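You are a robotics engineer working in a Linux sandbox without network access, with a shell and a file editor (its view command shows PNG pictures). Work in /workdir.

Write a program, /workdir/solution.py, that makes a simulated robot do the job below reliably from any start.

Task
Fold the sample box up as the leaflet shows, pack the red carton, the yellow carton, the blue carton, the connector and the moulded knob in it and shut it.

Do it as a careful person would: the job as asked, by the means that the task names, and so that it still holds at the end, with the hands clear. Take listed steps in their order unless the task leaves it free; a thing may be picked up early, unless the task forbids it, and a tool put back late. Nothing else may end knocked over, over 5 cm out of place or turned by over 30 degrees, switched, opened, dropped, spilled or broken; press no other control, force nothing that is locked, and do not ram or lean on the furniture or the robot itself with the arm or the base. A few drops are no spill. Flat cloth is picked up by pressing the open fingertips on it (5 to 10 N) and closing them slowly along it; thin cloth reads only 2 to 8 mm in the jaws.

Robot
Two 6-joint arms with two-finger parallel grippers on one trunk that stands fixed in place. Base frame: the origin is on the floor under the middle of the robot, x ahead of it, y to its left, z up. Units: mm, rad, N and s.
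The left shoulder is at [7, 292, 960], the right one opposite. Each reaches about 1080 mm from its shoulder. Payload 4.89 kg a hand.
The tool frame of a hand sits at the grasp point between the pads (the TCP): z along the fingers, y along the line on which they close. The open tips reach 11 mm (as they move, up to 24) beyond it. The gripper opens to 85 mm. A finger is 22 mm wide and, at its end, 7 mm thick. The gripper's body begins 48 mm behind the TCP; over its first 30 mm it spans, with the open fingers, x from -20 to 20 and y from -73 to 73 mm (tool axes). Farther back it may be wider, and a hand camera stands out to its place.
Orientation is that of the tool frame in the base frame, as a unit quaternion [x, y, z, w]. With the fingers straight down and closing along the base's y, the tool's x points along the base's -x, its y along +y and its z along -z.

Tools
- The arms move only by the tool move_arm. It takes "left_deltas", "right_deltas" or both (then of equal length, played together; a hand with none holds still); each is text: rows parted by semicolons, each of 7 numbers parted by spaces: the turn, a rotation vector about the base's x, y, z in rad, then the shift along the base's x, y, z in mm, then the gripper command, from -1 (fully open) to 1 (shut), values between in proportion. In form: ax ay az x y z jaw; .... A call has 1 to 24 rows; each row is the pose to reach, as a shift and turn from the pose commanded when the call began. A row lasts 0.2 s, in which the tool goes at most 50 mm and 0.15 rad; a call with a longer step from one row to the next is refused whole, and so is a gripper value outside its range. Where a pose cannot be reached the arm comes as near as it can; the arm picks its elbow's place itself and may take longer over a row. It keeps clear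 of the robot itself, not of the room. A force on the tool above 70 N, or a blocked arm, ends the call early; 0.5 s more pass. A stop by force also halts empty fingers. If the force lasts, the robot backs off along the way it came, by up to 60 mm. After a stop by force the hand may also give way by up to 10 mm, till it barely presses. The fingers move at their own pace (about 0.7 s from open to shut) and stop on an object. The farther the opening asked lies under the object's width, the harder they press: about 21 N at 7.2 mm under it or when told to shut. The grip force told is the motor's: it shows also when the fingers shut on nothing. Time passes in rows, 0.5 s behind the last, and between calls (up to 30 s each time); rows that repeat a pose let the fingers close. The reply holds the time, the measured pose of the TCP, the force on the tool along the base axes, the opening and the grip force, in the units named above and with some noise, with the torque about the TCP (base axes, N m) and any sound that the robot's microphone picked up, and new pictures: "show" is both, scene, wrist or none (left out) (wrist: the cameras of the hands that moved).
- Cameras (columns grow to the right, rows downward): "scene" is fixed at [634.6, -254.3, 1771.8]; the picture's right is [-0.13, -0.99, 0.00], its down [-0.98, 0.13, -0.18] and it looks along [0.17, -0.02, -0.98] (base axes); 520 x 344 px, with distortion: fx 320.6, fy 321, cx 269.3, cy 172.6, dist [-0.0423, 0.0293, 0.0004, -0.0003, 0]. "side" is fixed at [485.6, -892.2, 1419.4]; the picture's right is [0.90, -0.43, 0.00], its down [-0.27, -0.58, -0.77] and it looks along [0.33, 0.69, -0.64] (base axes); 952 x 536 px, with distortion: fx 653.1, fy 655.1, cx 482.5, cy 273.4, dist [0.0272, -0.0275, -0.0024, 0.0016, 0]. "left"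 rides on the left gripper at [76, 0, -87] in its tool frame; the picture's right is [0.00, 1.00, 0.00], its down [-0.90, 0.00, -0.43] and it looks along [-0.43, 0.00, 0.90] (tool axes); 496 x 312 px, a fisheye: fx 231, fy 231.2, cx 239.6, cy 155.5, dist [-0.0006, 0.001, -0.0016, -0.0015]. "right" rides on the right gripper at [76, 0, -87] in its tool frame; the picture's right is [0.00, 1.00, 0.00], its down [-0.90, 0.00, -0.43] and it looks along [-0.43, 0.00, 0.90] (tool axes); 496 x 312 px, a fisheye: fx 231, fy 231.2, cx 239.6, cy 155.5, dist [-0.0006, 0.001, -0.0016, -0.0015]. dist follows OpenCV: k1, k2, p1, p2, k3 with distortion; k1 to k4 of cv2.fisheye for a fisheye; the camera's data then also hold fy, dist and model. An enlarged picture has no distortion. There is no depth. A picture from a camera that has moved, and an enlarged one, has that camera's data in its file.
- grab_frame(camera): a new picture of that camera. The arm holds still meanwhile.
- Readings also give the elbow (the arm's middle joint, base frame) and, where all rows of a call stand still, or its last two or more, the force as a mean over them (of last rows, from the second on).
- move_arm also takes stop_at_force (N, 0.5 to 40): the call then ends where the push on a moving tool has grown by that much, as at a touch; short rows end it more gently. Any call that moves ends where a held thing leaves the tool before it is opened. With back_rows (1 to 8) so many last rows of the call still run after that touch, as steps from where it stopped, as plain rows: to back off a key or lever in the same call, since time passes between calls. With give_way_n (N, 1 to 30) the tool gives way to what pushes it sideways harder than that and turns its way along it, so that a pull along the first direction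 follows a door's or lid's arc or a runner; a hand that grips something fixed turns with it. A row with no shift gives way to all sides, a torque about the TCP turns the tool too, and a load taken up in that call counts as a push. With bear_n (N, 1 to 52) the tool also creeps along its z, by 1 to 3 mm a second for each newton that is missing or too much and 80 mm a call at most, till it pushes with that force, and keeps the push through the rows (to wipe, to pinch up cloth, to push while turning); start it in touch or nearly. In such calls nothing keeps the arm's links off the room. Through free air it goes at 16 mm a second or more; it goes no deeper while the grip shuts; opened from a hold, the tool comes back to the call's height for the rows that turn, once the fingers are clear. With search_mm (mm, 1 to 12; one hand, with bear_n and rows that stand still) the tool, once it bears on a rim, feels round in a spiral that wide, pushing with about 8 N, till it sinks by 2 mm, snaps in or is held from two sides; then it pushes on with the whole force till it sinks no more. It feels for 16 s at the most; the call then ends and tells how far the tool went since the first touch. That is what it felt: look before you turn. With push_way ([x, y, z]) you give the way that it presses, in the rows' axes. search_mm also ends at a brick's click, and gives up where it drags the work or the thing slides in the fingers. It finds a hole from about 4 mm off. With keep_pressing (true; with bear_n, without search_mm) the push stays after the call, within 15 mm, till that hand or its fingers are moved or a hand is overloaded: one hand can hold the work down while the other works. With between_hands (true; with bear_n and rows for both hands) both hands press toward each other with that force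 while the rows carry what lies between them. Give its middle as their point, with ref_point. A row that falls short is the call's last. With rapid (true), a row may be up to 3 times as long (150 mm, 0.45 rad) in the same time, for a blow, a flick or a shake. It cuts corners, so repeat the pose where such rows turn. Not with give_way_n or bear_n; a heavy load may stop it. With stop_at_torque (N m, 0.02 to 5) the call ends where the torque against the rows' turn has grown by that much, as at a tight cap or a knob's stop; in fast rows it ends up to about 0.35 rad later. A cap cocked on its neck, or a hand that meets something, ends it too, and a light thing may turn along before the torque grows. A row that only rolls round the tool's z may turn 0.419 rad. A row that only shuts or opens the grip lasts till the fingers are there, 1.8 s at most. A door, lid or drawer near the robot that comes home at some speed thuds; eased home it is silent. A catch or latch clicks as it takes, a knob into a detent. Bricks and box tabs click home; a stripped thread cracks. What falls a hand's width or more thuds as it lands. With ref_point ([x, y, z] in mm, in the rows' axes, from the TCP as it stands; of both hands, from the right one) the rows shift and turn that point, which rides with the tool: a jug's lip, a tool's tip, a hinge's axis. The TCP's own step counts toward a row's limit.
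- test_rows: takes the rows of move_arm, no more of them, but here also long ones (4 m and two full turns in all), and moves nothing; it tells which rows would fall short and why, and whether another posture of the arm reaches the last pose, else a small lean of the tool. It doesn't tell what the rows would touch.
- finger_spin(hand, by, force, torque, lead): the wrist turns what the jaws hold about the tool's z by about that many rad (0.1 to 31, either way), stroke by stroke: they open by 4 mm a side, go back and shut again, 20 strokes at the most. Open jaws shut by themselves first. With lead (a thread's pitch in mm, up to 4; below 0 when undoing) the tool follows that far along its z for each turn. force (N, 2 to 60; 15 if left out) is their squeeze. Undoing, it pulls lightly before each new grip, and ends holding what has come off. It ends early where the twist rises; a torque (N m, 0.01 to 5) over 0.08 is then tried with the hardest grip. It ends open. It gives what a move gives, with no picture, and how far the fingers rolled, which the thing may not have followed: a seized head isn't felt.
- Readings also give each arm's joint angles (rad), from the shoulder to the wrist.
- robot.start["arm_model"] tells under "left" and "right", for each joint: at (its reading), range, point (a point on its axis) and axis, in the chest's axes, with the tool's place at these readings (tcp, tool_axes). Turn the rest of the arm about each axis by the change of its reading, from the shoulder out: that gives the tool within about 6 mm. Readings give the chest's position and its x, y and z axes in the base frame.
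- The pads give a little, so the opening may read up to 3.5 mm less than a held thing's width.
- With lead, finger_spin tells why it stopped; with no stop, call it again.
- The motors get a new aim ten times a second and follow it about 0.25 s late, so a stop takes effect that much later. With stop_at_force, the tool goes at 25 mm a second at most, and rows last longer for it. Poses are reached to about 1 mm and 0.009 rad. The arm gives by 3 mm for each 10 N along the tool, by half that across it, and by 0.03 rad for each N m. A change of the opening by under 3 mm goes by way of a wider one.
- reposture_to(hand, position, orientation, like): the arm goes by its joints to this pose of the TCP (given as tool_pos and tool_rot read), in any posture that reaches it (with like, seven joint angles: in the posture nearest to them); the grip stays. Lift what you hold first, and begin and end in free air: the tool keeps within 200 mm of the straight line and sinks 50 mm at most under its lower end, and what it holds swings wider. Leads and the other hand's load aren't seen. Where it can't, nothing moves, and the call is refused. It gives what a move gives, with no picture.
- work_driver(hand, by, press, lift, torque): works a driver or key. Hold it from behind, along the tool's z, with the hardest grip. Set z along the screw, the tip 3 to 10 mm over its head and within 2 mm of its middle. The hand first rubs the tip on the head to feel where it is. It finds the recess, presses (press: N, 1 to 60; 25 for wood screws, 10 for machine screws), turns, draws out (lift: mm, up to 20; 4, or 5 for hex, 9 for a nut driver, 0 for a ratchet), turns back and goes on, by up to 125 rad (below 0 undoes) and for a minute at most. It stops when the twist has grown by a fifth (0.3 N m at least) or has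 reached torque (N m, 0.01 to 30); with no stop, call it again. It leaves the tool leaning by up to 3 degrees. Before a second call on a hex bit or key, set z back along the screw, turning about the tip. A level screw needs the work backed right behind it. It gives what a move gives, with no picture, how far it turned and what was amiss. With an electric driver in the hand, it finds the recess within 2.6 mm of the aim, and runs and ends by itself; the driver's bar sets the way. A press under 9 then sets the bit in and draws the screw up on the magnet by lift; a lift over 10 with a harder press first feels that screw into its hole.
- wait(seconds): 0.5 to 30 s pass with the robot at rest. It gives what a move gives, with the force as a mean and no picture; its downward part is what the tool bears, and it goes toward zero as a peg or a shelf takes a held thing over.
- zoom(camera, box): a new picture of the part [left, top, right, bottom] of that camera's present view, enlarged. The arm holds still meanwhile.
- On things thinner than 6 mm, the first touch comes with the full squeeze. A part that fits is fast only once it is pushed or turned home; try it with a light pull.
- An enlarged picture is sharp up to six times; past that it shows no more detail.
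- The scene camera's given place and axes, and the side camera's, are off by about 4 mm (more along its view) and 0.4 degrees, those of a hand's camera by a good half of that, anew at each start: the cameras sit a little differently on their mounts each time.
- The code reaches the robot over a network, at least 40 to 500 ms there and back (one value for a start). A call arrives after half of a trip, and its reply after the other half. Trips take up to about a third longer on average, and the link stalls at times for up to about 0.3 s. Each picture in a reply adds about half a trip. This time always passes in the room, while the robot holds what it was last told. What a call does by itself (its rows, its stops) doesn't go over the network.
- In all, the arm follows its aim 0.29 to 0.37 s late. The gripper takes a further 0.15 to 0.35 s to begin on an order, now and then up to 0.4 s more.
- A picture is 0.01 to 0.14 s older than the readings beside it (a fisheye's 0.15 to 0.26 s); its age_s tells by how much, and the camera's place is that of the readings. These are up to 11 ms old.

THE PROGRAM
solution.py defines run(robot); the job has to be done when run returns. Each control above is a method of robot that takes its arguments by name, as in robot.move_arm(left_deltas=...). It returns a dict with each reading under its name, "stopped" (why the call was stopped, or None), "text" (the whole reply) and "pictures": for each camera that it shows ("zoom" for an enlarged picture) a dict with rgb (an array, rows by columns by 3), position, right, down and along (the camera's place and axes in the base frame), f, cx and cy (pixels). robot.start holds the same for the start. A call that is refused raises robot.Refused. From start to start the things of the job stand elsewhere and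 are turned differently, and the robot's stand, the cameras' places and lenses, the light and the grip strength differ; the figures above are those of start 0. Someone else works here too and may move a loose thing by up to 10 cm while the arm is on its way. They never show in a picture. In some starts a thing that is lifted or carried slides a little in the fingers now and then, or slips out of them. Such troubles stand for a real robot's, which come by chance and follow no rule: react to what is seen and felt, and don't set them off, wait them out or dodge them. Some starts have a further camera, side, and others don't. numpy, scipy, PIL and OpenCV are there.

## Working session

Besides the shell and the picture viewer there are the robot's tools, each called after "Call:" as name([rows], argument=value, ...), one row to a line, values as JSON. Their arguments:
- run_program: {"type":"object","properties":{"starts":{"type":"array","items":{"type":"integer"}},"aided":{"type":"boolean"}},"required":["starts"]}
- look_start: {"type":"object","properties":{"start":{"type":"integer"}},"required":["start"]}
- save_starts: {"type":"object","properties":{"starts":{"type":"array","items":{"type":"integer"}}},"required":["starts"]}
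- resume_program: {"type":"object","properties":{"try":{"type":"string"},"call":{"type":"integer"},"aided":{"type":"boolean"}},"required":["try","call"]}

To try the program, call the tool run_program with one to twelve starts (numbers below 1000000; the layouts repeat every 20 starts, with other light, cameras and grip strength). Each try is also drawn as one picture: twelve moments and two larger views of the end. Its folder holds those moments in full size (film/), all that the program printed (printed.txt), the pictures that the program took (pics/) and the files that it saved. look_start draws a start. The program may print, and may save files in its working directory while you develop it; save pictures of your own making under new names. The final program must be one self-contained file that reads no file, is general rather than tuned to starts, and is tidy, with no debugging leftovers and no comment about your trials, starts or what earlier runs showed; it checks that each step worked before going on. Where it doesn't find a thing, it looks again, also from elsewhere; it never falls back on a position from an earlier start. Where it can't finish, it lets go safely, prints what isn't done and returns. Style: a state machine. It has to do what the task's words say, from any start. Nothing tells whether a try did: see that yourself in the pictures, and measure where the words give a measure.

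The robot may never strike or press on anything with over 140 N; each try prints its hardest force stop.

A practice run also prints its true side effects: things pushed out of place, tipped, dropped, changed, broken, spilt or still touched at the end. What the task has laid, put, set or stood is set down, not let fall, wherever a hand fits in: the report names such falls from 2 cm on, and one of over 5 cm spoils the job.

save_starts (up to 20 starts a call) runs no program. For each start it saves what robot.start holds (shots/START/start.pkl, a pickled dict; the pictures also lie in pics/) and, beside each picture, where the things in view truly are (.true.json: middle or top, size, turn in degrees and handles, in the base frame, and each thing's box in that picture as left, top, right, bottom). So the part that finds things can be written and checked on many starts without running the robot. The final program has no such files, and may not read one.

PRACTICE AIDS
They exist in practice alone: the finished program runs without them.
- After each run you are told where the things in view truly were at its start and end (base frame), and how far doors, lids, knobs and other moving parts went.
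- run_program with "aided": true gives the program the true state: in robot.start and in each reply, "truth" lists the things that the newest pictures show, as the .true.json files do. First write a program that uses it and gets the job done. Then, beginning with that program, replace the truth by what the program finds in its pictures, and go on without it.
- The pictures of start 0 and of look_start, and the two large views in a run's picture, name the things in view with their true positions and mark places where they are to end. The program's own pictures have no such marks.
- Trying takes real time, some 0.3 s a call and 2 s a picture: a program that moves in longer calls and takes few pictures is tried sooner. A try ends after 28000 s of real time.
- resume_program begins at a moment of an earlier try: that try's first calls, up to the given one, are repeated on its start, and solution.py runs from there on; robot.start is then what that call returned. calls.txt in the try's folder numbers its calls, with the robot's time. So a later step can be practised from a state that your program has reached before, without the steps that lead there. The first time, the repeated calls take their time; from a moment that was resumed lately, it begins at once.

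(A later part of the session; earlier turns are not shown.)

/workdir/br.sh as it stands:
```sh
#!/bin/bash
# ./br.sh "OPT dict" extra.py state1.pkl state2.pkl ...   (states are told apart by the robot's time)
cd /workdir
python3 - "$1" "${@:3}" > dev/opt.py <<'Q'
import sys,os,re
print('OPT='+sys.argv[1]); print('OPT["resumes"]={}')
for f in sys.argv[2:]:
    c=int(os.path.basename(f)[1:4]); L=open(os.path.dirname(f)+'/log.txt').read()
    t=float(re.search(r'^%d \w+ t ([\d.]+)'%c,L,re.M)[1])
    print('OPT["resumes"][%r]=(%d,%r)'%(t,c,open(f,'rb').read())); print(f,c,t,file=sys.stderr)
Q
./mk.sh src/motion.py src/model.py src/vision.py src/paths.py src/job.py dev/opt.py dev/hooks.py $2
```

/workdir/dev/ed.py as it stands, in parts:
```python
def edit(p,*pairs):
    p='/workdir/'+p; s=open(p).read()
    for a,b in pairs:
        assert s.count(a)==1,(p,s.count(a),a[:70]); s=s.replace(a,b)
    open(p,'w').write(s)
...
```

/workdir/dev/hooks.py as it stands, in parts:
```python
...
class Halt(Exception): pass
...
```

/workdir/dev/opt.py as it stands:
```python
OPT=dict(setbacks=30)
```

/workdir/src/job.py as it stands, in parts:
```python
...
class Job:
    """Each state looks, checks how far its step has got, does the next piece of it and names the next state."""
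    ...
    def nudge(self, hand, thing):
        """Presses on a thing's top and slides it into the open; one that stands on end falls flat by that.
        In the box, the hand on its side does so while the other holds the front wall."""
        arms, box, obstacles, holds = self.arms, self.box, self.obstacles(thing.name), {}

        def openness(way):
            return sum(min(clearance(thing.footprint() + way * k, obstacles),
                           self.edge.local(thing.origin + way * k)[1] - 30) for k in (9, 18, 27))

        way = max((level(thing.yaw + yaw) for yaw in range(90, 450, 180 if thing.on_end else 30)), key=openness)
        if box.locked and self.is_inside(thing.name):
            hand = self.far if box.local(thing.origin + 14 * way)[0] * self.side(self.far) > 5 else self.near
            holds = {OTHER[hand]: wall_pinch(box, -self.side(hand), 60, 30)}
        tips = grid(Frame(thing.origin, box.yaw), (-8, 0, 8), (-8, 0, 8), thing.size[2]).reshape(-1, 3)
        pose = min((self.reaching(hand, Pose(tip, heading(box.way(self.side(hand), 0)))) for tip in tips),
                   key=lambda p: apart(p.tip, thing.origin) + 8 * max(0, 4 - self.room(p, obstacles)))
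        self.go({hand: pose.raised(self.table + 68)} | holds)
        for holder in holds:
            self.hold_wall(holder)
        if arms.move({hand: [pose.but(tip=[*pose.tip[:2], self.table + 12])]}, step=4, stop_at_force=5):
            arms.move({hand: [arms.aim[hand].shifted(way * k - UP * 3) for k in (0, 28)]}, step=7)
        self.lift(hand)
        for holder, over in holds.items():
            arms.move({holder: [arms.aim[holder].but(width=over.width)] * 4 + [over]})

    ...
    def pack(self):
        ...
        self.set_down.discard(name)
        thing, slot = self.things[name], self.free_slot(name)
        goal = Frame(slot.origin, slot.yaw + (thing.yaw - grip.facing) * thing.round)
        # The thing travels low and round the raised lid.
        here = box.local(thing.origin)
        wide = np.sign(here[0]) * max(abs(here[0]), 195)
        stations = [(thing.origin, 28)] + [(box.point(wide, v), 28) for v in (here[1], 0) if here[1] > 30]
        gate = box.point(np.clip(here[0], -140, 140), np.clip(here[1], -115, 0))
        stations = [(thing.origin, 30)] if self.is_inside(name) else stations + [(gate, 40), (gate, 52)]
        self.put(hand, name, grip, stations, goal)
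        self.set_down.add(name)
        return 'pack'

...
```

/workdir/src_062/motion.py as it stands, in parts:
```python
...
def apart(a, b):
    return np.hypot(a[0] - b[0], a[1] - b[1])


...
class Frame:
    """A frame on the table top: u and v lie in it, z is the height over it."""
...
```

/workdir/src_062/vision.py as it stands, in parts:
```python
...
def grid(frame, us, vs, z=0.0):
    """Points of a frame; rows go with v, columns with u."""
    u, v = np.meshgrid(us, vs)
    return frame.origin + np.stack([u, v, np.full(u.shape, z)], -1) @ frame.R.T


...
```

```bash
cd /workdir && sed -n 219,400p runs/062_start624/log.txt | cut -c1-210; sed -n 120,160p dev/hooks.py
```

```text
## ---- call 145 t427 pack
146 move t 430.6 l p[ 565.4 -106.6  914.9] F[-1.1  0.7  0.4] w0.2 q6 -34 r p[ 564.  -323.2  915.2] F[ 1.9 -0.4  0.2] w0.0 q6 -74  | Ls89 Rs89 LF90 RF90 LB94 RB93 fw89 wt86 iw93 bw37 tk43 Lw92 Rw87
## 146 look v48 q0.76 err [0.4 0.4] 0.0 z739.7 | seen Ls89 Rs89 LF89 RF89 LB88 RB88 fw89 wt89 iw89 bw38 tk38 Lw94 Rw88 | true Ls89 Rs89 LF90 RF90 LB94 RB93 fw89 wt86 iw93 bw37 tk43 Lw92 Rw87 cpu0.2
147 move t 434.6 l p[ 391.2  132.3 1013.5] F[-0.4  0.1  0.4] w0.2 q6 23  | Ls89 Rs89 LF90 RF90 LB94 RB93 fw89 wt86 iw93 bw37 tk43 Lw92 Rw87
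148 move t 438.6 r p[ 666.7 -566.   934.8] F[0.7 0.7 0.5] w60.0 q6 -12  | Ls89 Rs89 LF90 RF90 LB94 RB93 fw89 wt86 iw93 tk43 Lw92 Rw87
## 148 search v49 right q0.04 red carton [ 790.  -728.2  739.7] size (30, 17, 42) err [ 125.  -403.2] -24 tilt 90
149 move t 441.8 l p[ 393.1  130.4 1016.8] F[0.4 0.4 0.1] w0.2 q6 23 r p[ 444.4 -474.  1066.5] F[-0.4 -1.   0.5] w60.0 q6 -28  | Ls89 Rs89 LF90 RF90 LB94 RB93 fw89 wt86 iw93 bw37 tk43 Lw92 Rw87
## 150 search v50 scene q0.63 red carton [ 665.  -326.   739.7] size (30, 17, 42) err [-0. -1.] -85 tilt 90
151 move t 445.2 r p[ 634.5 -329.9  932.8] F[ 0.8 -0.3  0.9] w60.0 q6 -13  | Ls89 Rs89 LF90 RF90 LB94 RB93 fw89 wt86 iw93 bw37 tk43 Lw92 Rw87
## 151 search v51 right q0.56 red carton [ 666.1 -324.9  739.7] size (30, 17, 42) err [1.1 0.1] 86 tilt 90
## 151 fit v52 q0.56 red carton [ 666.2 -324.9  739.7] size (30, 17, 42) err [1.2 0.1] 86 tilt 90
152 move t 449.7 r p[ 667.8 -324.3  810. ] F[ 0.  -0.4  0.5] w0.0 q6 -93  | Ls89 Rs89 LF90 RF90 LB94 RB93 fw89 wt86 iw93 bw37 tk43 Lw92 Rw87
153 move t 452.3 r p[ 667.1 -326.1  781.7] F[-0.1  0.9  2.3] w0.0 q6 -94 stopped in row 9 (right hand): the force on the tool changed by as much as was asked; the commanded pose now lies on the row's line, as f
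154 move t 454.3 r p[ 667.  -352.1  782.2] F[ 0.6  3.4 10.1] w0.0 q6 -97  | Ls89 Rs89 LF90 RF90 LB94 RB93 fw89 wt86 iw93 bw37 tk43 Lw92 Rw87
155 move t 455.9 r p[ 664.2 -354.2  917. ] F[-0.7 -0.3 -0.6] w0.0 q6 -97  | Ls89 Rs89 LF90 RF90 LB94 RB93 fw89 wt86 iw93 bw37 tk43 Lw92 Rw87
## SETBACK Setback('the red carton lay where the jaws could not take it') [1769, 1552, 1439]
156 move t 456.9 l p[ 393.1  130.4 1016.9] F[-0.2  0.3  0.5] w0.2 q6 23 r p[ 664.3 -354.2  916.9] F[ 0.5 -0.6  1.8] w0.0 q6 -97  | Ls89 Rs89 LF90 RF90 LB94 RB93 fw89 wt86 iw93 bw37 tk43 Lw92 Rw87
## ---- call 156 t457 pack
157 move t 460.5 l p[ 564.5 -107.1  914.9] F[0.  0.7 0.1] w0.2 q6 -34 r p[ 566.8 -322.7  914.5] F[-0.1  0.2  0.4] w0.0 q6 -74  | Ls89 Rs89 LF90 RF90 LB94 RB93 fw89 wt86 iw93 bw37 tk43 Lw92 Rw87
## 157 look v53 q0.71 err [0.5 0.5] 0.2 z739.7 | seen Ls89 Rs89 LF89 RF89 LB88 RB88 fw89 wt89 iw89 bw38 tk37 Lw94 Rw88 | true Ls89 Rs89 LF90 RF90 LB94 RB93 fw89 wt86 iw93 bw37 tk43 Lw92 Rw87 cpu0.2
158 move t 464.4 l p[ 391.8  132.7 1016.1] F[ 1.  -0.6  0.7] w0.2 q6 23  | Ls89 Rs89 LF90 RF90 LB94 RB93 fw89 wt86 iw93 bw37 tk43 Lw92 Rw87
159 move t 467.9 r p[ 634.9 -329.7  935.7] F[ 0.   0.1 -0.4] w60.3 q6 -14  | Ls89 Rs89 LF90 RF90 LB94 RB93 fw89 wt86 iw93 bw37 tk43 Lw92 Rw87
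## 159 search v54 right q0.59 red carton [ 667.7 -346.   739.7] size (30, 17, 42) err [ 0.7 -0. ] -86 tilt 90
## 159 fit v55 q0.59 red carton [ 667.7 -346.2  739.7] size (30, 17, 42) err [ 0.7 -0.2] -86 tilt 90
160 move t 472.4 r p[ 668.9 -348.8  808.8] F[0.4 0.  0.1] w0.0 q6 -96  | Ls89 Rs89 LF90 RF90 LB94 RB93 fw89 wt86 iw93 bw37 tk43 Lw92 Rw87
161 move t 475.0 r p[ 668.7 -345.1  781.7] F[-0.2 -0.1  0.6] w0.0 q6 -96 stopped in row 10 (right hand): the force on the tool changed by as much as was asked; the commanded pose now lies on the row's line, as 
162 move t 476.8 r p[ 671.9 -372.3  782.3] F[-3.5  1.5 10.7] w0.0 q6 -98  | Ls89 Rs89 LF90 RF90 LB94 RB93 fw89 wt86 iw93 bw37 tk43 Lw92 Rw87
163 move t 478.4 r p[ 672.5 -372.2  914.1] F[-0.5  0.2  0.3] w0.0 q6 -98  | Ls89 Rs89 LF90 RF90 LB94 RB93 fw89 wt86 iw93 bw37 tk43 Lw92 Rw87
## SETBACK Setback('the red carton lay where the jaws could not take it') [1769, 1552, 1439]
164 move t 479.3 l p[ 392.1  132.6 1016. ] F[0.2 0.6 0.1] w0.2 q6 23 r p[ 671.9 -372.1  915.5] F[-0.1 -0.8 -0.6] w0.0 q6 -98  | Ls89 Rs89 LF90 RF90 LB94 RB93 fw89 wt86 iw93 bw37 tk43 Lw92 Rw87
## ---- call 164 t479 pack
165 move t 482.9 l p[ 565.4 -106.2  916.7] F[-0.2 -0.5  0.3] w0.2 q6 -34 r p[ 565.5 -324.9  916.3] F[-0.4  0.2 -0.2] w0.0 q6 -75  | Ls89 Rs89 LF90 RF90 LB94 RB93 fw89 wt86 iw93 bw37 tk43 Lw92 Rw87
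## 165 look v56 q0.74 err [0.3 0.6] 0.1 z739.7 | seen Ls89 Rs89 LF89 RF89 LB88 RB88 fw89 wt89 iw89 bw38 tk37 Lw94 Rw88 | true Ls89 Rs89 LF90 RF90 LB94 RB93 fw89 wt86 iw93 bw37 tk43 Lw92 Rw87 cpu0.2
166 move t 487.0 l p[ 392.9  131.1 1013.3] F[-1.5 -0.6 -0.3] w0.2 q6 23  | Ls89 Rs89 LF90 RF90 LB94 RB93 fw89 wt86 iw93 bw37 tk43 Lw92 Rw87
167 move t 490.4 r p[ 637.1 -348.4  936.8] F[ 0.4 -0.3 -0.3] w60.4 q6 -13  | Ls89 Rs89 LF90 RF90 LB94 RB93 fw89 wt86 iw93 bw37 tk43 Lw92 Rw87
## 167 search v57 right q0.55 red carton [ 670.1 -357.2  739.7] size (30, 17, 42) err [ 1.1 -0.2] -86 tilt 90
## 167 fit v58 q0.55 red carton [ 670.2 -357.2  739.7] size (30, 17, 42) err [ 1.2 -0.2] -86 tilt 90
168 move t 495.2 r p[ 670.2 -358.1  807.8] F[ 0.3 -0.1  0.5] w0.0 q6 -97  | Ls89 Rs89 LF90 RF90 LB94 RB93 fw89 wt86 iw93 bw37 tk43 Lw92 Rw87
169 move t 497.7 r p[ 670.  -357.3  781.9] F[0.1 1.  0.4] w0.0 q6 -97 stopped in row 9 (right hand): the force on the tool changed by as much as was asked; the commanded pose now lies on the row's line, as far 
170 move t 499.5 r p[ 674.1 -384.6  783.8] F[-5.3  0.5 12.7] w0.0 q6 -99  | Ls89 Rs89 LF90 RF90 LB94 RB93 fw89 wt86 iw93 bw37 tk43 Lw92 Rw87
171 move t 501.1 r p[ 674.8 -385.6  913.9] F[0.3 0.1 0.4] w0.0 q6 -99  | Ls89 Rs89 LF90 RF90 LB94 RB93 fw89 wt86 iw93 bw37 tk43 Lw92 Rw87
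## SETBACK Setback('the red carton lay where the jaws could not take it') [1769, 1552, 1439]
172 move t 502.1 l p[ 393.   131.  1013.3] F[0.  0.5 0.2] w0.2 q6 23 r p[ 674.6 -384.9  915.9] F[0.3 0.8 0.1] w0.0 q6 -99  | Ls89 Rs89 LF90 RF90 LB94 RB93 fw89 wt86 iw93 bw37 tk43 Lw92 Rw87
## ---- call 172 t502 pack
173 move t 505.7 l p[ 565.6 -106.   914.9] F[0.3 0.1 0. ] w0.2 q6 -35 r p[ 562.7 -324.6  916.6] F[-0.4 -0.4  0.5] w0.0 q6 -74  | Ls89 Rs89 LF90 RF90 LB94 RB93 fw89 wt86 iw93 bw37 tk43 Lw92 Rw87
## 173 look v59 q0.75 err [0.2 0.4] -0.0 z739.7 | seen Ls89 Rs89 LF89 RF89 LB88 RB88 fw89 wt89 iw89 bw38 tk37 Lw94 Rw88 | true Ls89 Rs89 LF90 RF90 LB94 RB93 fw89 wt86 iw93 bw37 tk43 Lw92 Rw87 cpu0.2
174 move t 509.6 l p[ 390.7  131.4 1016.5] F[ 0.3  0.2 -0.2] w0.2 q6 23  | Ls89 Rs89 LF90 RF90 LB94 RB93 fw89 wt86 iw93 bw37 tk43 Lw92 Rw87
175 move t 513.1 r p[ 642.6 -359.   934.4] F[-0.5  0.2  0.2] w60.2 q6 -13  | Ls89 Rs89 LF90 RF90 LB94 RB93 fw89 wt86 iw93 bw37 tk43 Lw92 Rw87
## 175 search v60 right q0.60 red carton [ 672.2 -363.7  739.7] size (30, 17, 42) err [0.2 0.3] -90 tilt 90
## 175 fit v61 q0.60 red carton [ 672.1 -363.5  739.7] size (30, 17, 42) err [0.1 0.5] -90 tilt 90
176 move t 517.8 r p[ 670.1 -364.5  806.9] F[ 0.5 -0.6  0.1] w0.0 q6 -98  | Ls89 Rs89 LF90 RF90 LB94 RB93 fw89 wt86 iw93 bw37 tk43 Lw92 Rw87
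177 move t 520.3 r p[ 671.1 -363.4  781.7] F[ 0.3 -0.5  0.8] w0.0 q6 -98 stopped in row 9 (right hand): the force on the tool changed by as much as was asked; the commanded pose now lies on the row's line, as f
178 move t 522.1 r p[ 672.6 -391.3  783.6] F[-2.6  0.9 11.4] w0.0 q6 -100  | Ls89 Rs89 LF90 RF90 LB94 RB93 fw89 wt86 iw93 bw37 tk43 Lw92 Rw87
179 move t 523.7 r p[ 671.5 -389.8  914.9] F[-0.3  0.4  0. ] w0.0 q6 -100  | Ls89 Rs89 LF90 RF90 LB94 RB93 fw89 wt86 iw93 bw37 tk43 Lw92 Rw87
## SETBACK Setback('the red carton lay where the jaws could not take it') [1769, 1552, 1439]
180 move t 524.7 l p[ 390.7  131.4 1016.5] F[ 0.6  0.4 -0.7] w0.2 q6 23 r p[ 671.8 -389.3  915.9] F[-0.3  0.4 -0.8] w0.0 q6 -100  | Ls89 Rs89 LF90 RF90 LB94 RB93 fw89 wt86 iw93 bw37 tk43 Lw92 Rw87
## ---- call 180 t525 pack
181 move t 528.3 l p[ 565.6 -107.3  913. ] F[-0.1 -0.2  0.2] w0.2 q6 -35 r p[ 565.8 -326.2  916.6] F[-0.2  0.2 -0.3] w0.0 q6 -75  | Ls89 Rs89 LF90 RF90 LB94 RB93 fw89 wt86 iw93 bw37 tk43 Lw92 Rw87
## 181 look v62 q0.75 err [0.2 0.5] 0.0 z739.7 | seen Ls89 Rs89 LF89 RF89 LB88 RB88 fw89 wt89 iw89 bw38 tk38 Lw94 Rw88 | true Ls89 Rs89 LF90 RF90 LB94 RB93 fw89 wt86 iw93 bw37 tk43 Lw92 Rw87 cpu0.2
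182 move t 532.3 l p[ 391.1  132.2 1016.1] F[ 0.4  0.7 -1. ] w0.2 q6 23  | Ls89 Rs89 LF90 RF90 LB94 RB93 fw89 wt86 iw93 bw37 tk43 Lw92 Rw87
183 move t 535.7 r p[ 641.2 -365.9  935.2] F[0.7 0.2 0.6] w61.0 q6 -13  | Ls89 Rs89 LF90 RF90 LB94 RB93 fw89 wt86 iw93 bw37 tk43 Lw92 Rw87
## 183 search v63 right q0.61 red carton [ 673.6 -375.5  739.7] size (30, 17, 42) err [ 0.6 -0.5] -88 tilt 90
## 183 fit v64 q0.61 red carton [ 673.7 -375.3  739.7] size (30, 17, 42) err [ 0.7 -0.3] -86 tilt 90
184 move t 540.5 r p[ 672.7 -375.5  807.5] F[-1.   0.5 -0.3] w0.0 q6 -98  | Ls89 Rs89 LF90 RF90 LB94 RB93 fw89 wt86 iw93 bw37 tk43 Lw92 Rw87
185 move t 543.0 r p[ 675.3 -375.1  781.7] F[0.5 0.3 0.6] w0.0 q6 -98 stopped in row 9 (right hand): the force on the tool changed by as much as was asked; the commanded pose now lies on the row's line, as far 
186 move t 544.8 r p[ 678.  -403.1  783.7] F[-4.4 -0.2 13.8] w0.0 q6 -101  | Ls89 Rs89 LF90 RF90 LB94 RB93 fw89 wt86 iw93 bw37 tk43 Lw92 Rw87
187 move t 546.4 r p[ 677.3 -402.6  915. ] F[0.2 0.3 0.8] w0.0 q6 -101  | Ls89 Rs89 LF90 RF90 LB94 RB93 fw89 wt86 iw93 bw37 tk43 Lw92 Rw87
## SETBACK Setback('the red carton lay where the jaws could not take it') [1769, 1552, 1439]
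188 move t 547.4 l p[ 391.2  132.2 1016.1] F[0.3 0.8 0.1] w0.2 q6 23 r p[ 677.4 -402.6  914.8] F[-0.8 -1.   0.4] w0.0 q6 -101  | Ls89 Rs89 LF90 RF90 LB94 RB93 fw89 wt86 iw93 bw37 tk43 Lw92 Rw87
## ---- call 188 t547 pack
189 move t 551.0 l p[ 563.4 -108.8  915.7] F[ 0.7  0.  -0.1] w0.2 q6 -34 r p[ 565.3 -324.3  915.6] F[0.5 1.2 0.2] w0.0 q6 -74  | Ls89 Rs89 LF90 RF90 LB94 RB93 fw89 wt86 iw93 bw37 tk43 Lw92 Rw87
## 189 look v65 q0.74 err [0.2 0.2] 0.1 z739.7 | seen Ls89 Rs89 LF89 RF89 LB88 RB88 fw89 wt89 iw89 bw38 tk37 Lw94 Rw88 | true Ls89 Rs89 LF90 RF90 LB94 RB93 fw89 wt86 iw93 bw37 tk43 Lw92 Rw87 cpu0.2
190 move t 555.0 l p[ 392.8  133.2 1014.5] F[0.4 0.5 0. ] w0.2 q6 23  | Ls89 Rs89 LF90 RF90 LB94 RB93 fw89 wt86 iw93 bw37 tk43 Lw92 Rw87
191 move t 558.4 r p[ 644.2 -376.8  936.7] F[ 0.7  0.5 -0.3] w59.6 q6 -14  | Ls89 Rs89 LF90 RF90 LB94 RB93 fw89 wt86 iw93 bw37 tk43 Lw92 Rw87
## 191 search v66 right q0.59 red carton [ 674.6 -383.7  739.7] size (30, 17, 42) err [ 0.6 -0.7] -86 tilt 90
## 191 fit v67 q0.59 red carton [ 674.6 -383.7  739.7] size (30, 17, 42) err [ 0.6 -0.7] -86 tilt 90
192 move t 563.2 r p[ 673.6 -384.4  805. ] F[-1.1 -1.3  0.2] w0.0 q6 -99  | Ls89 Rs89 LF90 RF90 LB94 RB93 fw89 wt86 iw93 bw37 tk43 Lw92 Rw87
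193 move t 565.6 r p[ 674.1 -383.6  781.8] F[-0.5  0.3  0. ] w0.0 q6 -99 stopped in row 9 (right hand): the force on the tool changed by as much as was asked; the commanded pose now lies on the row's line, as f
194 move t 567.4 r p[ 677.1 -411.5  783.1] F[-3.2 -0.6 12.3] w0.0 q6 -102  | Ls89 Rs89 LF90 RF90 LB94 RB93 fw89 wt86 iw93 bw37 tk43 Lw92 Rw87
195 move t 569.0 r p[ 676.6 -411.9  912.3] F[ 0.2  0.2 -1.2] w0.0 q6 -102  | Ls89 Rs89 LF90 RF90 LB94 RB93 fw89 wt86 iw93 bw37 tk43 Lw92 Rw87
## SETBACK Setback('the red carton lay where the jaws could not take it') [1769, 1552, 1439]
196 move t 570.0 l p[ 392.9  133.2 1014.5] F[ 0.3  0.1 -0.6] w0.2 q6 23 r p[ 677.7 -412.3  915.5] F[-0.2  0.3  0.5] w0.0 q6 -102  | Ls89 Rs89 LF90 RF90 LB94 RB93 fw89 wt86 iw93 bw37 tk43 Lw92 Rw87
## ---- call 196 t570 pack
197 move t 573.6 l p[ 565.9 -107.5  913.9] F[-1.1  0.   0.1] w0.2 q6 -34 r p[ 563.8 -321.9  917.2] F[0.7 0.5 0.5] w0.0 q6 -74  | Ls89 Rs89 LF90 RF90 LB94 RB93 fw89 wt86 iw93 bw37 tk43 Lw92 Rw87
## 197 look v68 q0.79 err [0.5 0.4] 0.1 z739.7 | seen Ls89 Rs89 LF89 RF89 LB88 RB88 fw89 wt89 iw89 bw38 tk38 Lw95 Rw88 | true Ls89 Rs89 LF90 RF90 LB94 RB93 fw89 wt86 iw93 bw37 tk43 Lw92 Rw87 cpu0.2
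198 move t 577.6 l p[ 391.8  129.7 1018. ] F[-0.2  0.  -1.1] w0.2 q6 23  | Ls89 Rs89 LF90 RF90 LB94 RB93 fw89 wt86 iw93 bw37 tk43 Lw92 Rw87
199 move t 581.1 r p[ 644.9 -386.7  935.6] F[-0.1 -0.2  0.4] w60.4 q6 -13  | Ls89 Rs89 LF90 RF90 LB94 RB93 fw89 wt86 iw93 bw37 tk43 Lw92 Rw87
## 199 search v69 right q0.64 red carton [ 677.  -392.6  739.7] size (30, 17, 42) err [ 1.  -0.6] -87 tilt 90
## 199 fit v70 q0.64 red carton [ 677.  -392.6  739.7] size (30, 17, 42) err [ 1.  -0.6] -87 tilt 90
200 move t 585.8 r p[ 675.5 -391.8  809. ] F[-0.2 -0.3 -0.1] w0.0 q6 -100  | Ls89 Rs89 LF90 RF90 LB94 RB93 fw89 wt86 iw93 bw37 tk43 Lw92 Rw87
201 move t 588.4 r p[ 679.2 -393.6  782. ] F[ 0.  -0.4  1. ] w0.0 q6 -100 stopped in row 9 (right hand): the force on the tool changed by as much as was asked; the commanded pose now lies on the row's line, as 
202 move t 590.2 r p[ 681.  -421.4  783.3] F[-3.  -1.1 10.9] w0.0 q6 -103  | Ls89 Rs89 LF90 RF90 LB94 RB93 fw89 wt86 iw93 bw37 tk43 Lw92 Rw87
203 move t 591.8 r p[ 680.6 -420.1  913. ] F[-0.6  0.2 -0.8] w0.0 q6 -103  | Ls89 Rs89 LF90 RF90 LB94 RB93 fw89 wt86 iw93 bw37 tk43 Lw92 Rw87
## SETBACK Setback('the red carton lay where the jaws could not take it') [1769, 1552, 1439]
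204 move t 592.7 l p[ 391.8  129.7 1018. ] F[ 0.2 -0.3  0.6] w0.2 q6 23 r p[ 680.4 -420.1  916. ] F[ 0.6  0.1 -0.6] w0.0 q6 -103  | Ls89 Rs89 LF90 RF90 LB94 RB93 fw89 wt86 iw93 bw37 tk43 Lw92 Rw87
## ---- call 204 t593 pack
205 move t 596.3 l p[ 565.1 -106.4  914.2] F[ 0.  -0.7  0.6] w0.2 q6 -34 r p[ 564.5 -325.4  917.4] F[ 0.3 -1.2  0.1] w0.0 q6 -74  | Ls89 Rs89 LF90 RF90 LB94 RB93 fw89 wt86 iw93 bw37 tk43 Lw92 Rw87
## 205 look v71 q0.73 err [0.5 0.6] 0.1 z739.7 | seen Ls89 Rs89 LF89 RF89 LB88 RB88 fw89 wt89 iw89 bw38 tk37 Lw95 Rw88 | true Ls89 Rs89 LF90 RF90 LB94 RB93 fw89 wt86 iw93 bw37 tk43 Lw92 Rw87 cpu0.2
206 move t 600.3 l p[ 392.7  128.8 1016.8] F[-0.6  0.4  0.5] w0.2 q6 23  | Ls89 Rs89 LF90 RF90 LB94 RB93 fw89 wt86 iw93 bw37 tk43 Lw92 Rw87
207 move t 603.8 r p[ 646.5 -392.3  935.1] F[0.3 0.5 0.6] w59.6 q6 -13  | Ls89 Rs89 LF90 RF90 LB94 RB93 fw89 wt86 iw93 bw37 tk43 Lw92 Rw87
## 207 search v72 right q0.61 red carton [ 677.9 -398.1  739.7] size (30, 17, 42) err [ 0.9 -0.1] -86 tilt 90
## 207 fit v73 q0.61 red carton [ 677.8 -397.9  739.7] size (30, 17, 42) err [0.8 0.1] -86 tilt 90
208 move t 608.5 r p[ 680.5 -397.2  807. ] F[-0.5  0.   0.2] w0.2 q6 -100  | Ls89 Rs89 LF90 RF90 LB94 RB93 fw89 wt86 iw93 bw37 tk43 Lw92 Rw87
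209 move t 610.9 r p[ 677.6 -399.   781.8] F[0.7 0.5 1.1] w0.2 q6 -101 stopped in row 9 (right hand): the force on the tool changed by as much as was asked; the commanded pose now lies on the row's line, as far
210 move t 612.2 r p[ 678.  -402.4  781.6] F[0.1 0.1 2.3] w0.2 q6 -101 stopped in row 4 (right hand): the force on the tool passed its limit at 70 N (the readings are from after the stop); the commanded pose is
## SETBACK Setback('stopped in row 4 (right hand): the force on the tool passed its limit at 70 N (the readings are from after the stop); the commanded pose is now the measured one') [1769, 1552, 1438, 1427, 18
211 move t 613.6 r p[ 677.6 -400.9  826.9] F[-0.4  0.6  0. ] w0.2 q6 -101  stops so far: 1, the hardest at 70 N | Ls89 Rs89 LF90 RF90 LB94 RB93 fw89 wt86 iw93 bw37 tk43 Lw92 Rw87
212 move t 615.0 l p[ 392.6  128.8 1016.8] F[-0.1  0.1 -0.4] w0.2 q6 23 r p[ 678.7 -402.8  915.2] F[-0.6 -1.  -1. ] w0.2 q6 -101  stops so far: 1, the hardest at 70 N | Ls89 Rs89 LF90 RF90 LB94 RB93 fw89 wt86 i
## ---- call 212 t615 pack
213 move t 618.7 l p[ 564.6 -107.6  915.3] F[-0.6  0.2 -0.2] w0.2 q6 -34 r p[ 563.2 -322.1  916.6] F[ 0.   0.  -0.3] w0.2 q6 -74  stops so far: 1, the hardest at 70 N | Ls89 Rs89 LF90 RF90 LB94 RB93 fw89 wt86 i
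## 213 look v74 q0.76 err [0.4 0.4] 0.1 z739.7 | seen Ls89 Rs89 LF89 RF89 LB88 RB88 fw89 wt89 iw89 bw38 tk38 Lw95 Rw89 | true Ls89 Rs89 LF90 RF90 LB94 RB93 fw89 wt86 iw93 bw37 tk43 Lw92 Rw87 cpu0.2
214 move t 622.7 l p[ 394.1  132.  1014.9] F[-0.1  0.3 -1. ] w0.2 q6 23  stops so far: 1, the hardest at 70 N | Ls89 Rs89 LF90 RF90 LB94 RB93 fw89 wt86 iw93 bw37 tk43 Lw92 Rw87
215 move t 626.1 r p[ 648.1 -398.2  935.9] F[-0.5  0.4  0. ] w60.7 q6 -13  stops so far: 1, the hardest at 70 N | Ls89 Rs89 LF90 RF90 LB94 RB93 fw89 wt86 iw93 bw37 tk43 Lw92 Rw87
## 215 search v75 right q0.58 red carton [ 677.3 -400.9  739.7] size (30, 17, 42) err [0.3 0.1] 90 tilt 90
## 215 fit v76 q0.59 red carton [ 677.4 -401.1  739.7] size (30, 17, 42) err [ 0.4 -0.1] 90 tilt 90
216 move t 630.9 r p[ 677.8 -402.3  808.1] F[ 0.3  0.3 -0.3] w0.0 q6 -101  stops so far: 1, the hardest at 70 N | Ls89 Rs89 LF90 RF90 LB94 RB93 fw89 wt86 iw93 bw37 tk43 Lw92 Rw87
217 move t 633.4 r p[ 677.9 -401.5  781.7] F[ 0.3 -0.3  1.9] w0.0 q6 -101 stopped in row 9 (right hand): the force on the tool changed by as much as was asked; the commanded pose now lies on the row's line, as 
218 move t 635.2 r p[ 680.2 -429.9  783.9] F[-4.3 -0.4 13.7] w0.0 q6 -104  stops so far: 1, the hardest at 70 N | Ls89 Rs89 LF90 RF90 LB94 RB93 fw89 wt86 iw93 bw37 tk43 Lw92 Rw87
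219 move t 636.8 r p[ 682.1 -430.   916.1] F[ 0.1  0.4 -0.5] w0.0 q6 -103  stops so far: 1, the hardest at 70 N | Ls89 Rs89 LF90 RF90 LB94 RB93 fw89 wt86 iw93 bw37 tk43 Lw92 Rw87
## SETBACK Setback('the red carton lay where the jaws could not take it') [1769, 1552, 1439]
220 move t 637.8 l p[ 394.1  132.  1014.9] F[0.7 0.3 0.2] w0.2 q6 23 r p[ 682.2 -429.8  916.1] F[-0.2  0.1  0.4] w0.0 q6 -103  stops so far: 1, the hardest at 70 N | Ls89 Rs89 LF90 RF90 LB94 RB93 fw89 wt86 iw93
## ---- call 220 t638 pack
221 move t 641.4 l p[ 563.1 -108.   915.2] F[-0.5 -0.2 -0.6] w0.2 q6 -34 r p[ 562.1 -323.3  914.4] F[ 0.9 -0.3 -0.5] w0.0 q6 -74  stops so far: 1, the hardest at 70 N | Ls89 Rs89 LF90 RF90 LB94 RB93 fw89 wt86 i
## 221 look v77 q0.77 err [0.4 0.3] 0.0 z739.7 | seen Ls89 Rs89 LF89 RF89 LB88 RB88 fw89 wt89 iw89 bw38 tk38 Lw95 Rw89 | true Ls89 Rs89 LF90 RF90 LB94 RB93 fw89 wt86 iw93 bw37 tk43 Lw92 Rw87 cpu0.2
222 move t 645.4 l p[ 394.2  131.2 1015.8] F[ 0.3 -0.4  0.2] w0.2 q6 23  stops so far: 1, the hardest at 70 N | Ls89 Rs89 LF90 RF90 LB94 RB93 fw89 wt86 iw93 bw37 tk43 Lw92 Rw87
223 move t 649.0 r p[ 648.5 -402.4  935.9] F[-0.1  0.3  0.2] w60.5 q6 -14  stops so far: 1, the hardest at 70 N | Ls89 Rs89 LF90 RF90 LB94 RB93 fw89 wt86 iw93 bw37 tk43 Lw92 Rw87
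## 223 search v78 right q0.61 red carton [ 679.4 -408.1  739.7] size (30, 17, 42) err [ 0.4 -0.1] -86 tilt 90
## 223 fit v79 q0.61 red carton [ 679.6 -408.1  739.7] size (30, 17, 42) err [ 0.6 -0.1] -86 tilt 90
224 move t 653.8 r p[ 680.5 -407.8  806.8] F[ 0.1  0.2 -0.2] w0.0 q6 -101  stops so far: 1, the hardest at 70 N | Ls89 Rs89 LF90 RF90 LB94 RB93 fw89 wt86 iw93 bw37 tk43 Lw92 Rw87
225 move t 656.2 r p[ 679.3 -407.6  781.8] F[-0.1  0.8  0.3] w0.0 q6 -101 stopped in row 9 (right hand): the force on the tool changed by as much as was asked; the commanded pose now lies on the row's line, as 
226 move t 658.0 r p[ 681.5 -434.5  782.9] F[-3.7  0.1  9.7] w0.0 q6 -104  stops so far: 1, the hardest at 70 N | Ls89 Rs89 LF90 RF90 LB94 RB93 fw89 wt86 iw93 bw37 tk43 Lw92 Rw87
227 move t 659.6 r p[ 681.9 -436.6  914.3] F[ 0.9 -0.8  0.3] w0.0 q6 -104  stops so far: 1, the hardest at 70 N | Ls89 Rs89 LF90 RF90 LB94 RB93 fw89 wt86 iw93 bw37 tk43 Lw92 Rw87
## SETBACK Setback('the red carton lay where the jaws could not take it') [1769, 1552, 1439]
228 move t 660.6 l p[ 394.3  131.1 1015.8] F[-0.2 -0.1 -0.3] w0.2 q6 23 r p[ 681.8 -436.2  915.5] F[-0.8  0.1  0.2] w0.0 q6 -104  stops so far: 1, the hardest at 70 N | Ls89 Rs89 LF90 RF90 LB94 RB93 fw89 wt86 i
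## ---- call 228 t661 pack
229 move t 664.2 l p[ 562.  -108.4  916.7] F[-0.1 -0.2  0. ] w0.2 q6 -34 r p[ 564.7 -323.4  915.8] F[ 1.2 -0.4 -0.1] w0.0 q6 -74  stops so far: 1, the hardest at 70 N | Ls89 Rs89 LF90 RF90 LB94 RB93 fw89 wt86 i
## 229 look v80 q0.78 err [0.4 0.6] 0.1 z739.7 | seen Ls89 Rs89 LF89 RF89 LB88 RB88 fw89 wt89 iw89 bw38 tk38 Lw95 Rw89 | true Ls89 Rs89 LF90 RF90 LB94 RB93 fw89 wt86 iw93 bw37 tk43 Lw92 Rw87 cpu0.2
230 move t 668.3 l p[ 394.7  132.3 1012. ] F[-0.1  0.2 -0.5] w0.2 q6 23  stops so far: 1, the hardest at 70 N | Ls89 Rs89 LF90 RF90 LB94 RB93 fw89 wt86 iw93 bw37 tk43 Lw92 Rw87
231 move t 671.9 r p[ 649.5 -408.   934.5] F[ 0.6 -0.1 -0.7] w59.7 q6 -13  stops so far: 1, the hardest at 70 N | Ls89 Rs89 LF90 RF90 LB94 RB93 fw89 wt86 iw93 bw37 tk43 Lw92 Rw87
## 231 search v81 right q0.62 red carton [ 681.6 -420.5  739.7] size (30, 17, 42) err [ 0.6 -0.5] -88 tilt 90
## 231 fit v82 q0.62 red carton [ 681.7 -420.4  739.7] size (30, 17, 42) err [ 0.7 -0.4] -88 tilt 90
232 move t 676.6 r p[ 681.7 -420.8  807.3] F[0.8 0.4 0.4] w0.0 q6 -102  stops so far: 1, the hardest at 70 N | Ls89 Rs89 LF90 RF90 LB94 RB93 fw89 wt86 iw93 bw37 tk43 Lw92 Rw87
233 move t 679.2 r p[ 682.8 -420.5  781.9] F[-0.3  1.   1. ] w0.0 q6 -102 stopped in row 9 (right hand): the force on the tool changed by as much as was asked; the commanded pose now lies on the row's line, as 
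234 move t 681.2 r p[ 684.3 -449.3  783.9] F[-3.7 -1.5 12.6] w0.0 q6 -105  stops so far: 1, the hardest at 70 N | Ls89 Rs89 LF90 RF90 LB94 RB93 fw89 wt86 iw93 bw37 tk43 Lw92 Rw87
235 move t 682.8 r p[ 683.9 -449.   914.9] F[-0.2  0.1 -0.5] w0.0 q6 -105  stops so far: 1, the hardest at 70 N | Ls89 Rs89 LF90 RF90 LB94 RB93 fw89 wt86 iw93 bw37 tk43 Lw92 Rw87
## SETBACK Setback('the red carton lay where the jaws could not take it') [1769, 1552, 1439]
236 move t 683.8 l p[ 394.8  132.1 1012. ] F[ 0.1 -0.1 -0.7] w0.2 q6 23 r p[ 683.9 -449.   914.8] F[-0.6  0.3 -0.8] w0.0 q6 -105  stops so far: 1, the hardest at 70 N | Ls89 Rs89 LF90 RF90 LB94 RB93 fw89 wt86 i
## ---- call 236 t684 pack
237 move t 687.4 l p[ 565.  -107.4  916.3] F[ 0.   0.9 -0.1] w0.2 q6 -35 r p[ 563.4 -322.3  915.5] F[-0.7  0.2 -0.1] w0.0 q6 -74  stops so far: 1, the hardest at 70 N | Ls89 Rs89 LF90 RF90 LB94 RB93 fw89 wt86 i
## 237 look v83 q0.70 err [0.2 0.2] 0.1 z739.7 | seen Ls89 Rs89 LF89 RF89 LB88 RB88 fw89 wt89 iw89 bw38 tk37 Lw95 Rw89 | true Ls89 Rs89 LF90 RF90 LB94 RB93 fw89 wt86 iw93 bw37 tk43 Lw92 Rw87 cpu0.2
238 move t 691.4 l p[ 393.1  131.9 1012.6] F[ 0.6  0.3 -0.1] w0.2 q6 23  stops so far: 1, the hardest at 70 N | Ls89 Rs89 LF90 RF90 LB94 RB93 fw89 wt86 iw93 bw37 tk43 Lw92 Rw87
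239 move t 695.0 r p[ 652.8 -420.7  934.2] F[-0.3  0.  -0.1] w60.5 q6 -13  stops so far: 1, the hardest at 70 N | Ls89 Rs89 LF90 RF90 LB94 RB93 fw89 wt86 iw93 bw37 tk43 Lw92 Rw87
## 239 search v84 right q0.72 red carton [ 684.2 -457.9  739.7] size (42, 30, 17) err [ 0.2 -0.9] 0 tilt 180
## 239 fit v85 q0.72 red carton [ 684.4 -458.   739.7] size (42, 30, 17) err [ 0.4 -1. ] 0 tilt 180
240 move t 699.7 r p[ 683.9 -457.2  805.4] F[ 0.1 -0.2 -0.6] w50.2 q6 71  stops so far: 1, the hardest at 70 N | Ls89 Rs89 LF90 RF90 LB94 RB93 fw89 wt86 iw93 bw37 tk43 Lw92 Rw87
## 240 fit v86 q0.75 red carton [ 683.6 -459.2  739.7] size (42, 30, 17) err [-0.4 -2.2] 0 tilt 180
241 move t 701.5 r p[ 683.2 -458.9  763.8] F[ 0.3 -0.1  0.2] w50.2 q6 71  stops so far: 1, the hardest at 70 N | Ls89 Rs89 LF90 RF90 LB94 RB93 fw89 wt86 iw93 bw37 tk43 Lw92 Rw87
242 move t 703.3 r p[ 683.9 -460.9  743.7] F[ 0.2 -0.6  0. ] w50.2 q6 70  stops so far: 1, the hardest at 70 N | Ls89 Rs89 LF90 RF90 LB94 RB93 fw89 wt86 iw93 bw37 tk43 Lw92 Rw87
243 move t 705.1 r p[ 684.5 -461.1  743.9] F[ 0.  -0.1  0.2] w29.3 q6 70  stops so far: 1, the hardest at 70 N | Ls89 Rs89 LF90 RF90 LB94 RB93 fw89 wt86 iw93 bw37 tk43 Lw92 Rw87
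244 move t 710.7 r p[ 658.7 -206.6  794.9] F[-0.1  0.8  0.2] w29.3 q6 -46  stops so far: 1, the hardest at 70 N | Ls89 Rs89 LF90 RF90 LB94 RB93 fw89 wt86 iw93 tk43 Lw92 Rw87
245 move t 712.7 r p[ 651.6 -167.5  794.7] F[ 0.1  0.7 -0.5] w29.3 q6 -79  stops so far: 1, the hardest at 70 N | Ls89 Rs89 LF90 RF90 LB94 RB93 fw89 wt86 iw93 tk43 Lw92 Rw87
246 move t 714.1 r p[ 651.6 -168.5  770.8] F[-0.3  0.3 -0.6] w29.3 q6 -79  stops so far: 1, the hardest at 70 N | Ls89 Rs89 LF90 RF90 LB94 RB93 fw89 wt86 iw93 tk43 Lw92 Rw87
247 move t 716.6 r p[ 651.4 -167.3  746.1] F[0.  0.  0.9] w29.3 q6 -79 stopped in row 8 (right hand): the force on the tool changed by as much as was asked; the commanded pose now lies on the row's line, as far
248 move t 718.6 r p[ 651.6 -166.6  746.1] F[0.4 0.  0.8] w38.2 q6 -79  stops so far: 1, the hardest at 70 N | Ls89 Rs89 LF90 RF90 LB94 RB93 fw89 wt86 iw93 tk43 Lw92 Rw87
249 move t 720.2 r p[ 649.1 -165.7  916.2] F[-0.2  0.7  0. ] w38.2 q6 -79  stops so far: 1, the hardest at 70 N | Ls89 Rs89 LF90 RF90 LB94 RB93 fw89 wt86 iw93 bw37 tk43 Lw92 Rw87
## ---- call 249 t720 pack
250 move t 723.8 l p[ 564.2 -106.3  915.6] F[-1.3 -0.6 -0.8] w0.2 q6 -34 r p[ 566.  -325.7  914.5] F[-0.4  0.3 -0.1] w0.0 q6 -74  stops so far: 1, the hardest at 70 N | Ls89 Rs89 LF90 RF90 LB94 RB93 fw89 wt86 i
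## 250 look v87 q0.77 err [0.5 0.7] 0.1 z739.7 | seen Ls89 Rs89 LF89 RF89 LB88 RB88 fw89 wt89 iw89 bw38 tk38 Lw95 Rw89 | true Ls89 Rs89 LF90 RF90 LB94 RB93 fw89 wt86 iw93 bw37 tk43 Lw92 Rw87 cpu0.2
251 move t 727.8 l p[ 393.7  130.  1015.3] F[-1.  -0.1  0.2] w0.2 q6 23  stops so far: 1, the hardest at 70 N | Ls89 Rs89 LF90 RF90 LB94 RB93 fw89 wt86 iw93 bw37 tk43 Lw92 Rw87
252 move t 730.8 r p[ 642.4 -224.   935.9] F[ 0.5 -0.6  0.1] w60.5 q6 -13  stops so far: 1, the hardest at 70 N | Ls89 Rs89 LF90 RF90 LB94 RB93 fw89 wt86 iw93 bw37 tk43 Lw92 Rw87
## 252 search v88 right q0.75 red carton [ 651.8 -170.4  742.7] size (42, 30, 17) err [0.8 0.6] 0 tilt 180
## 252 fit v89 q0.75 red carton [ 651.6 -170.3  742.7] size (42, 30, 17) err [0.6 0.7] 0 tilt 180
253 move t 734.7 r p[ 921.5 -555.4  933.4] F[-0.1 -0.2 -0.1] w60.5 q6 -9  stops so far: 1, the hardest at 70 N | Ls89 Rs89 LF90 RF90 LB94 RB93 fw89 wt86 iw93 bw37 tk43 Lw92 Rw87
## 253 search v90 right q0.60 yellow carton [ 949.8 -558.3  739.7] size (42, 30, 17) err [ 0.8 -0.3] 0 tilt 0
## 253 fit v91 q0.60 yellow carton [ 949.8 -558.3  739.7] size (42, 30, 17) err [ 0.8 -0.3] 0 tilt 0
254 move t 737.8 r p[ 949.6 -558.3  804.3] F[-0.5  0.6  0.6] w50.0 q6 -32  stops so far: 1, the hardest at 70 N | Ls89 Rs89 LF90 RF90 LB94 RB93 fw89 wt86 iw93 bw37 tk43 Lw92 Rw87
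## 254 fit v92 q0.63 yellow carton [ 949.3 -558.3  739.7] size (42, 30, 17) err [ 0.3 -0.3] 0 tilt 0
255 move t 739.6 r p[ 950.5 -556.7  765.8] F[-0.6  0.3 -0.3] w50.0 q6 -32  stops so far: 1, the hardest at 70 N | Ls89 Rs89 LF90 RF90 LB94 RB93 fw89 wt86 iw93 tk43 Lw92 Rw87
256 move t 741.4 r p[ 948.7 -558.1  742.8] F[ 0.4 -0.5 -0.2] w50.0 q6 -32  stops so far: 1, the hardest at 70 N | Ls89 Rs89 LF90 RF90 LB94 RB93 fw89 wt86 iw93 tk43 Lw92 Rw87
257 move t 743.2 r p[ 948.5 -558.   742.4] F[0.1 0.2 0.4] w29.4 q6 -32  stops so far: 1, the hardest at 70 N | Ls89 Rs89 LF90 RF90 LB94 RB93 fw89 wt86 iw93 tk43 Lw92 Rw87
## INJECT drop yellow carton row 14 of 19 [-44.1 -20.5  56. ]
258 move t 747.4 r p[ 676.6 -245.7  795.1] F[ 0.7  0.  -0.5] w42.0 q6 -71  stops so far: 1, the hardest at 70 N | Ls89 Rs89 LF90 RF90 LB94 RB93 fw89 wt86 iw93 tk43 Lw92 Rw87
    if 'resume' in OPT:
        name,st,aims=pickle.loads(OPT['resume']); COUNT[0]=OPT['call']
        robot.start.setdefault('arm_model',{h:{'point':[(60,y,0)]} for h,y in(('left',420),('right',-420))})
        def init(s,robot):
            s.arms=Arms(robot); s.doubted=None; s.pinches=0; s.tries=Counter(); s.missed=None; s.set_down=set(st['things'])if 0 else set(st.get('tries',[])); s.__dict__.update(unplain(st)); s.box=s.box.folded(LOCKED if st.get('locked') else {}); s.last_look=None
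            for h in HANDS: s.arms.aim[h].width=aims[h]['width']; s.arms.aim[h].asked=aims[h]['asked']; s.arms.settle(h)
        Job.__init__=init; Job.find=lambda s:name
    try: _run(robot)
    except Halt: pass
    log('## end call',COUNT[0],'t%.0f'%JOB[0].arms.reading['t'])
```

```bash
cd /workdir && for d in runs/062_start*; do python3 - $d <<'Q'
import sys,re
d=sys.argv[1]; L=open(d+'/log.txt').read().split('\n')
call=None; out=[]; last=None
for i,l in enumerate(L):
    m=re.match(r'## ---- call (\d+) t\d+ pack',l)
    if m: call=int(m[1]); last=None
    if ' fit v' in l: last=l
    if 'jaws could not take' in l and last:
        out.append('%d:%s%s'%(call,re.search(r'q[\d.]+ (\w+)',last)[1],'(END)' if '17, 42' in last else ''))
print(d,' '.join(out))
Q
done
```

```text
runs/062_start620 157:red 252:connector 267:connector 285:connector 302:connector
runs/062_start621 242:connector
runs/062_start622 219:blue 261:connector 275:connector 292:connector 304:connector 315:connector 327:connector 339:connector 370:moulded 385:moulded 397:moulded 408:moulded 419:moulded 436:moulded 448:moulded 460:moulded 471:moulded
runs/062_start623 174:yellow 189:yellow 227:blue 274:connector
runs/062_start624 145:red(END) 156:red(END) 164:red(END) 172:red(END) 180:red(END) 188:red(END) 196:red(END) 212:red(END) 220:red(END) 228:red(END) 262:yellow 316:blue 341:blue 371:blue 395:connector 435:moulded 450:moulded
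runs/062_start625 138:red(END) 203:blue(END) 217:blue 229:blue 247:blue 259:blue 297:connector 312:connector 323:yellow 340:connector
runs/062_start626 174:yellow 245:connector 291:moulded
runs/062_start627 147:red(END) 235:connector
runs/062_start628 168:yellow 206:blue(END) 245:connector 265:connector 302:moulded
runs/062_start631 199:blue 214:blue 226:blue 244:blue 282:connector 328:connector 348:connector 373:moulded 381:moulded 402:moulded
runs/062_start633 149:red 189:yellow 230:blue 251:blue 288:connector
runs/062_start637 225:connector 240:connector
```

```bash
cd /workdir && python3 - <<'Q'
exec(open('/workdir/dev/ed.py').read())
edit('src/job.py',
("""        tips = grid(Frame(thing.origin, box.yaw), (-8, 0, 8), (-8, 0, 8), thing.size[2]).reshape(-1, 3)
""","""        # A thing on end tips over only when it is pressed near its leading edge.
        point = thing.origin + 8 * way * thing.on_end
        tips = grid(Frame(point, box.yaw), (-8, 0, 8), (-8, 0, 8), thing.size[2]).reshape(-1, 3)
"""),
("key=lambda p: apart(p.tip, thing.origin) + 8 * max","key=lambda p: apart(p.tip, point) + 8 * max"),
("for k in (0, 28)]}, step=7)","for k in (0, 28)]}, step=5, stop_at_force=30)"),
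("(gate, 40), (gate, 52)]","(gate, 40), (gate, 51)]"))
Q
sed -n '/def nudge/,/def pick/p' src/job.py
cat > dev/x7.py <<'Q'

_pack=Job.pack; N=[0]
def pack(s):
    N[0]+=1
    if N[0]>OPT.get('packs',3): raise Halt()
    return _pack(s)
Job.pack=pack
Q
./br.sh "dict(setbacks=8,packs=2)" dev/x7.py runs/062_start624/s204_pack.pkl runs/062_start624/s145_pack.pkl runs/062_start625/s138_pack.pkl runs/062_start625/s203_pack.pkl runs/062_start628/s206_pack.pkl runs/062_start627/s147_pack.pkl
```

```text
    def nudge(self, hand, thing):
        """Presses on a thing's top and slides it into the open; one that stands on end falls flat by that.
        In the box, the hand on its side does so while the other holds the front wall."""
        arms, box, obstacles, holds = self.arms, self.box, self.obstacles(thing.name), {}

        def openness(way):
            return sum(min(clearance(thing.footprint() + way * k, obstacles),
                           self.edge.local(thing.origin + way * k)[1] - 30) for k in (9, 18, 27))

        way = max((level(thing.yaw + yaw) for yaw in range(90, 450, 180 if thing.on_end else 30)), key=openness)
        if box.locked and self.is_inside(thing.name):
            hand = self.far if box.local(thing.origin + 14 * way)[0] * self.side(self.far) > 5 else self.near
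            holds = {OTHER[hand]: wall_pinch(box, -self.side(hand), 60, 30)}
        # A thing on end tips over only when it is pressed near its leading edge.
        point = thing.origin + 8 * way * thing.on_end
        tips = grid(Frame(point, box.yaw), (-8, 0, 8), (-8, 0, 8), thing.size[2]).reshape(-1, 3)
        pose = min((self.reaching(hand, Pose(tip, heading(box.way(self.side(hand), 0)))) for tip in tips),
                   key=lambda p: apart(p.tip, point) + 8 * max(0, 4 - self.room(p, obstacles)))
        self.go({hand: pose.raised(self.table + 68)} | holds)
        for holder in holds:
            self.hold_wall(holder)
        if arms.move({hand: [pose.but(tip=[*pose.tip[:2], self.table + 12])]}, step=4, stop_at_force=5):
            arms.move({hand: [arms.aim[hand].shifted(way * k - UP * 3) for k in (0, 28)]}, step=5, stop_at_force=30)
        self.lift(hand)
        for holder, over in holds.items():
            arms.move({holder: [arms.aim[holder].but(width=over.width)] * 4 + [over]})

    def pick(self, hand, name):
runs/062_start624/s204_pack.pkl 204 592.7
runs/062_start624/s145_pack.pkl 145 427.0
runs/062_start625/s138_pack.pkl 138 408.4
runs/062_start625/s203_pack.pkl 203 572.4
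runs/062_start628/s206_pack.pkl 206 641.9
runs/062_start627/s147_pack.pkl 147 452.1
```

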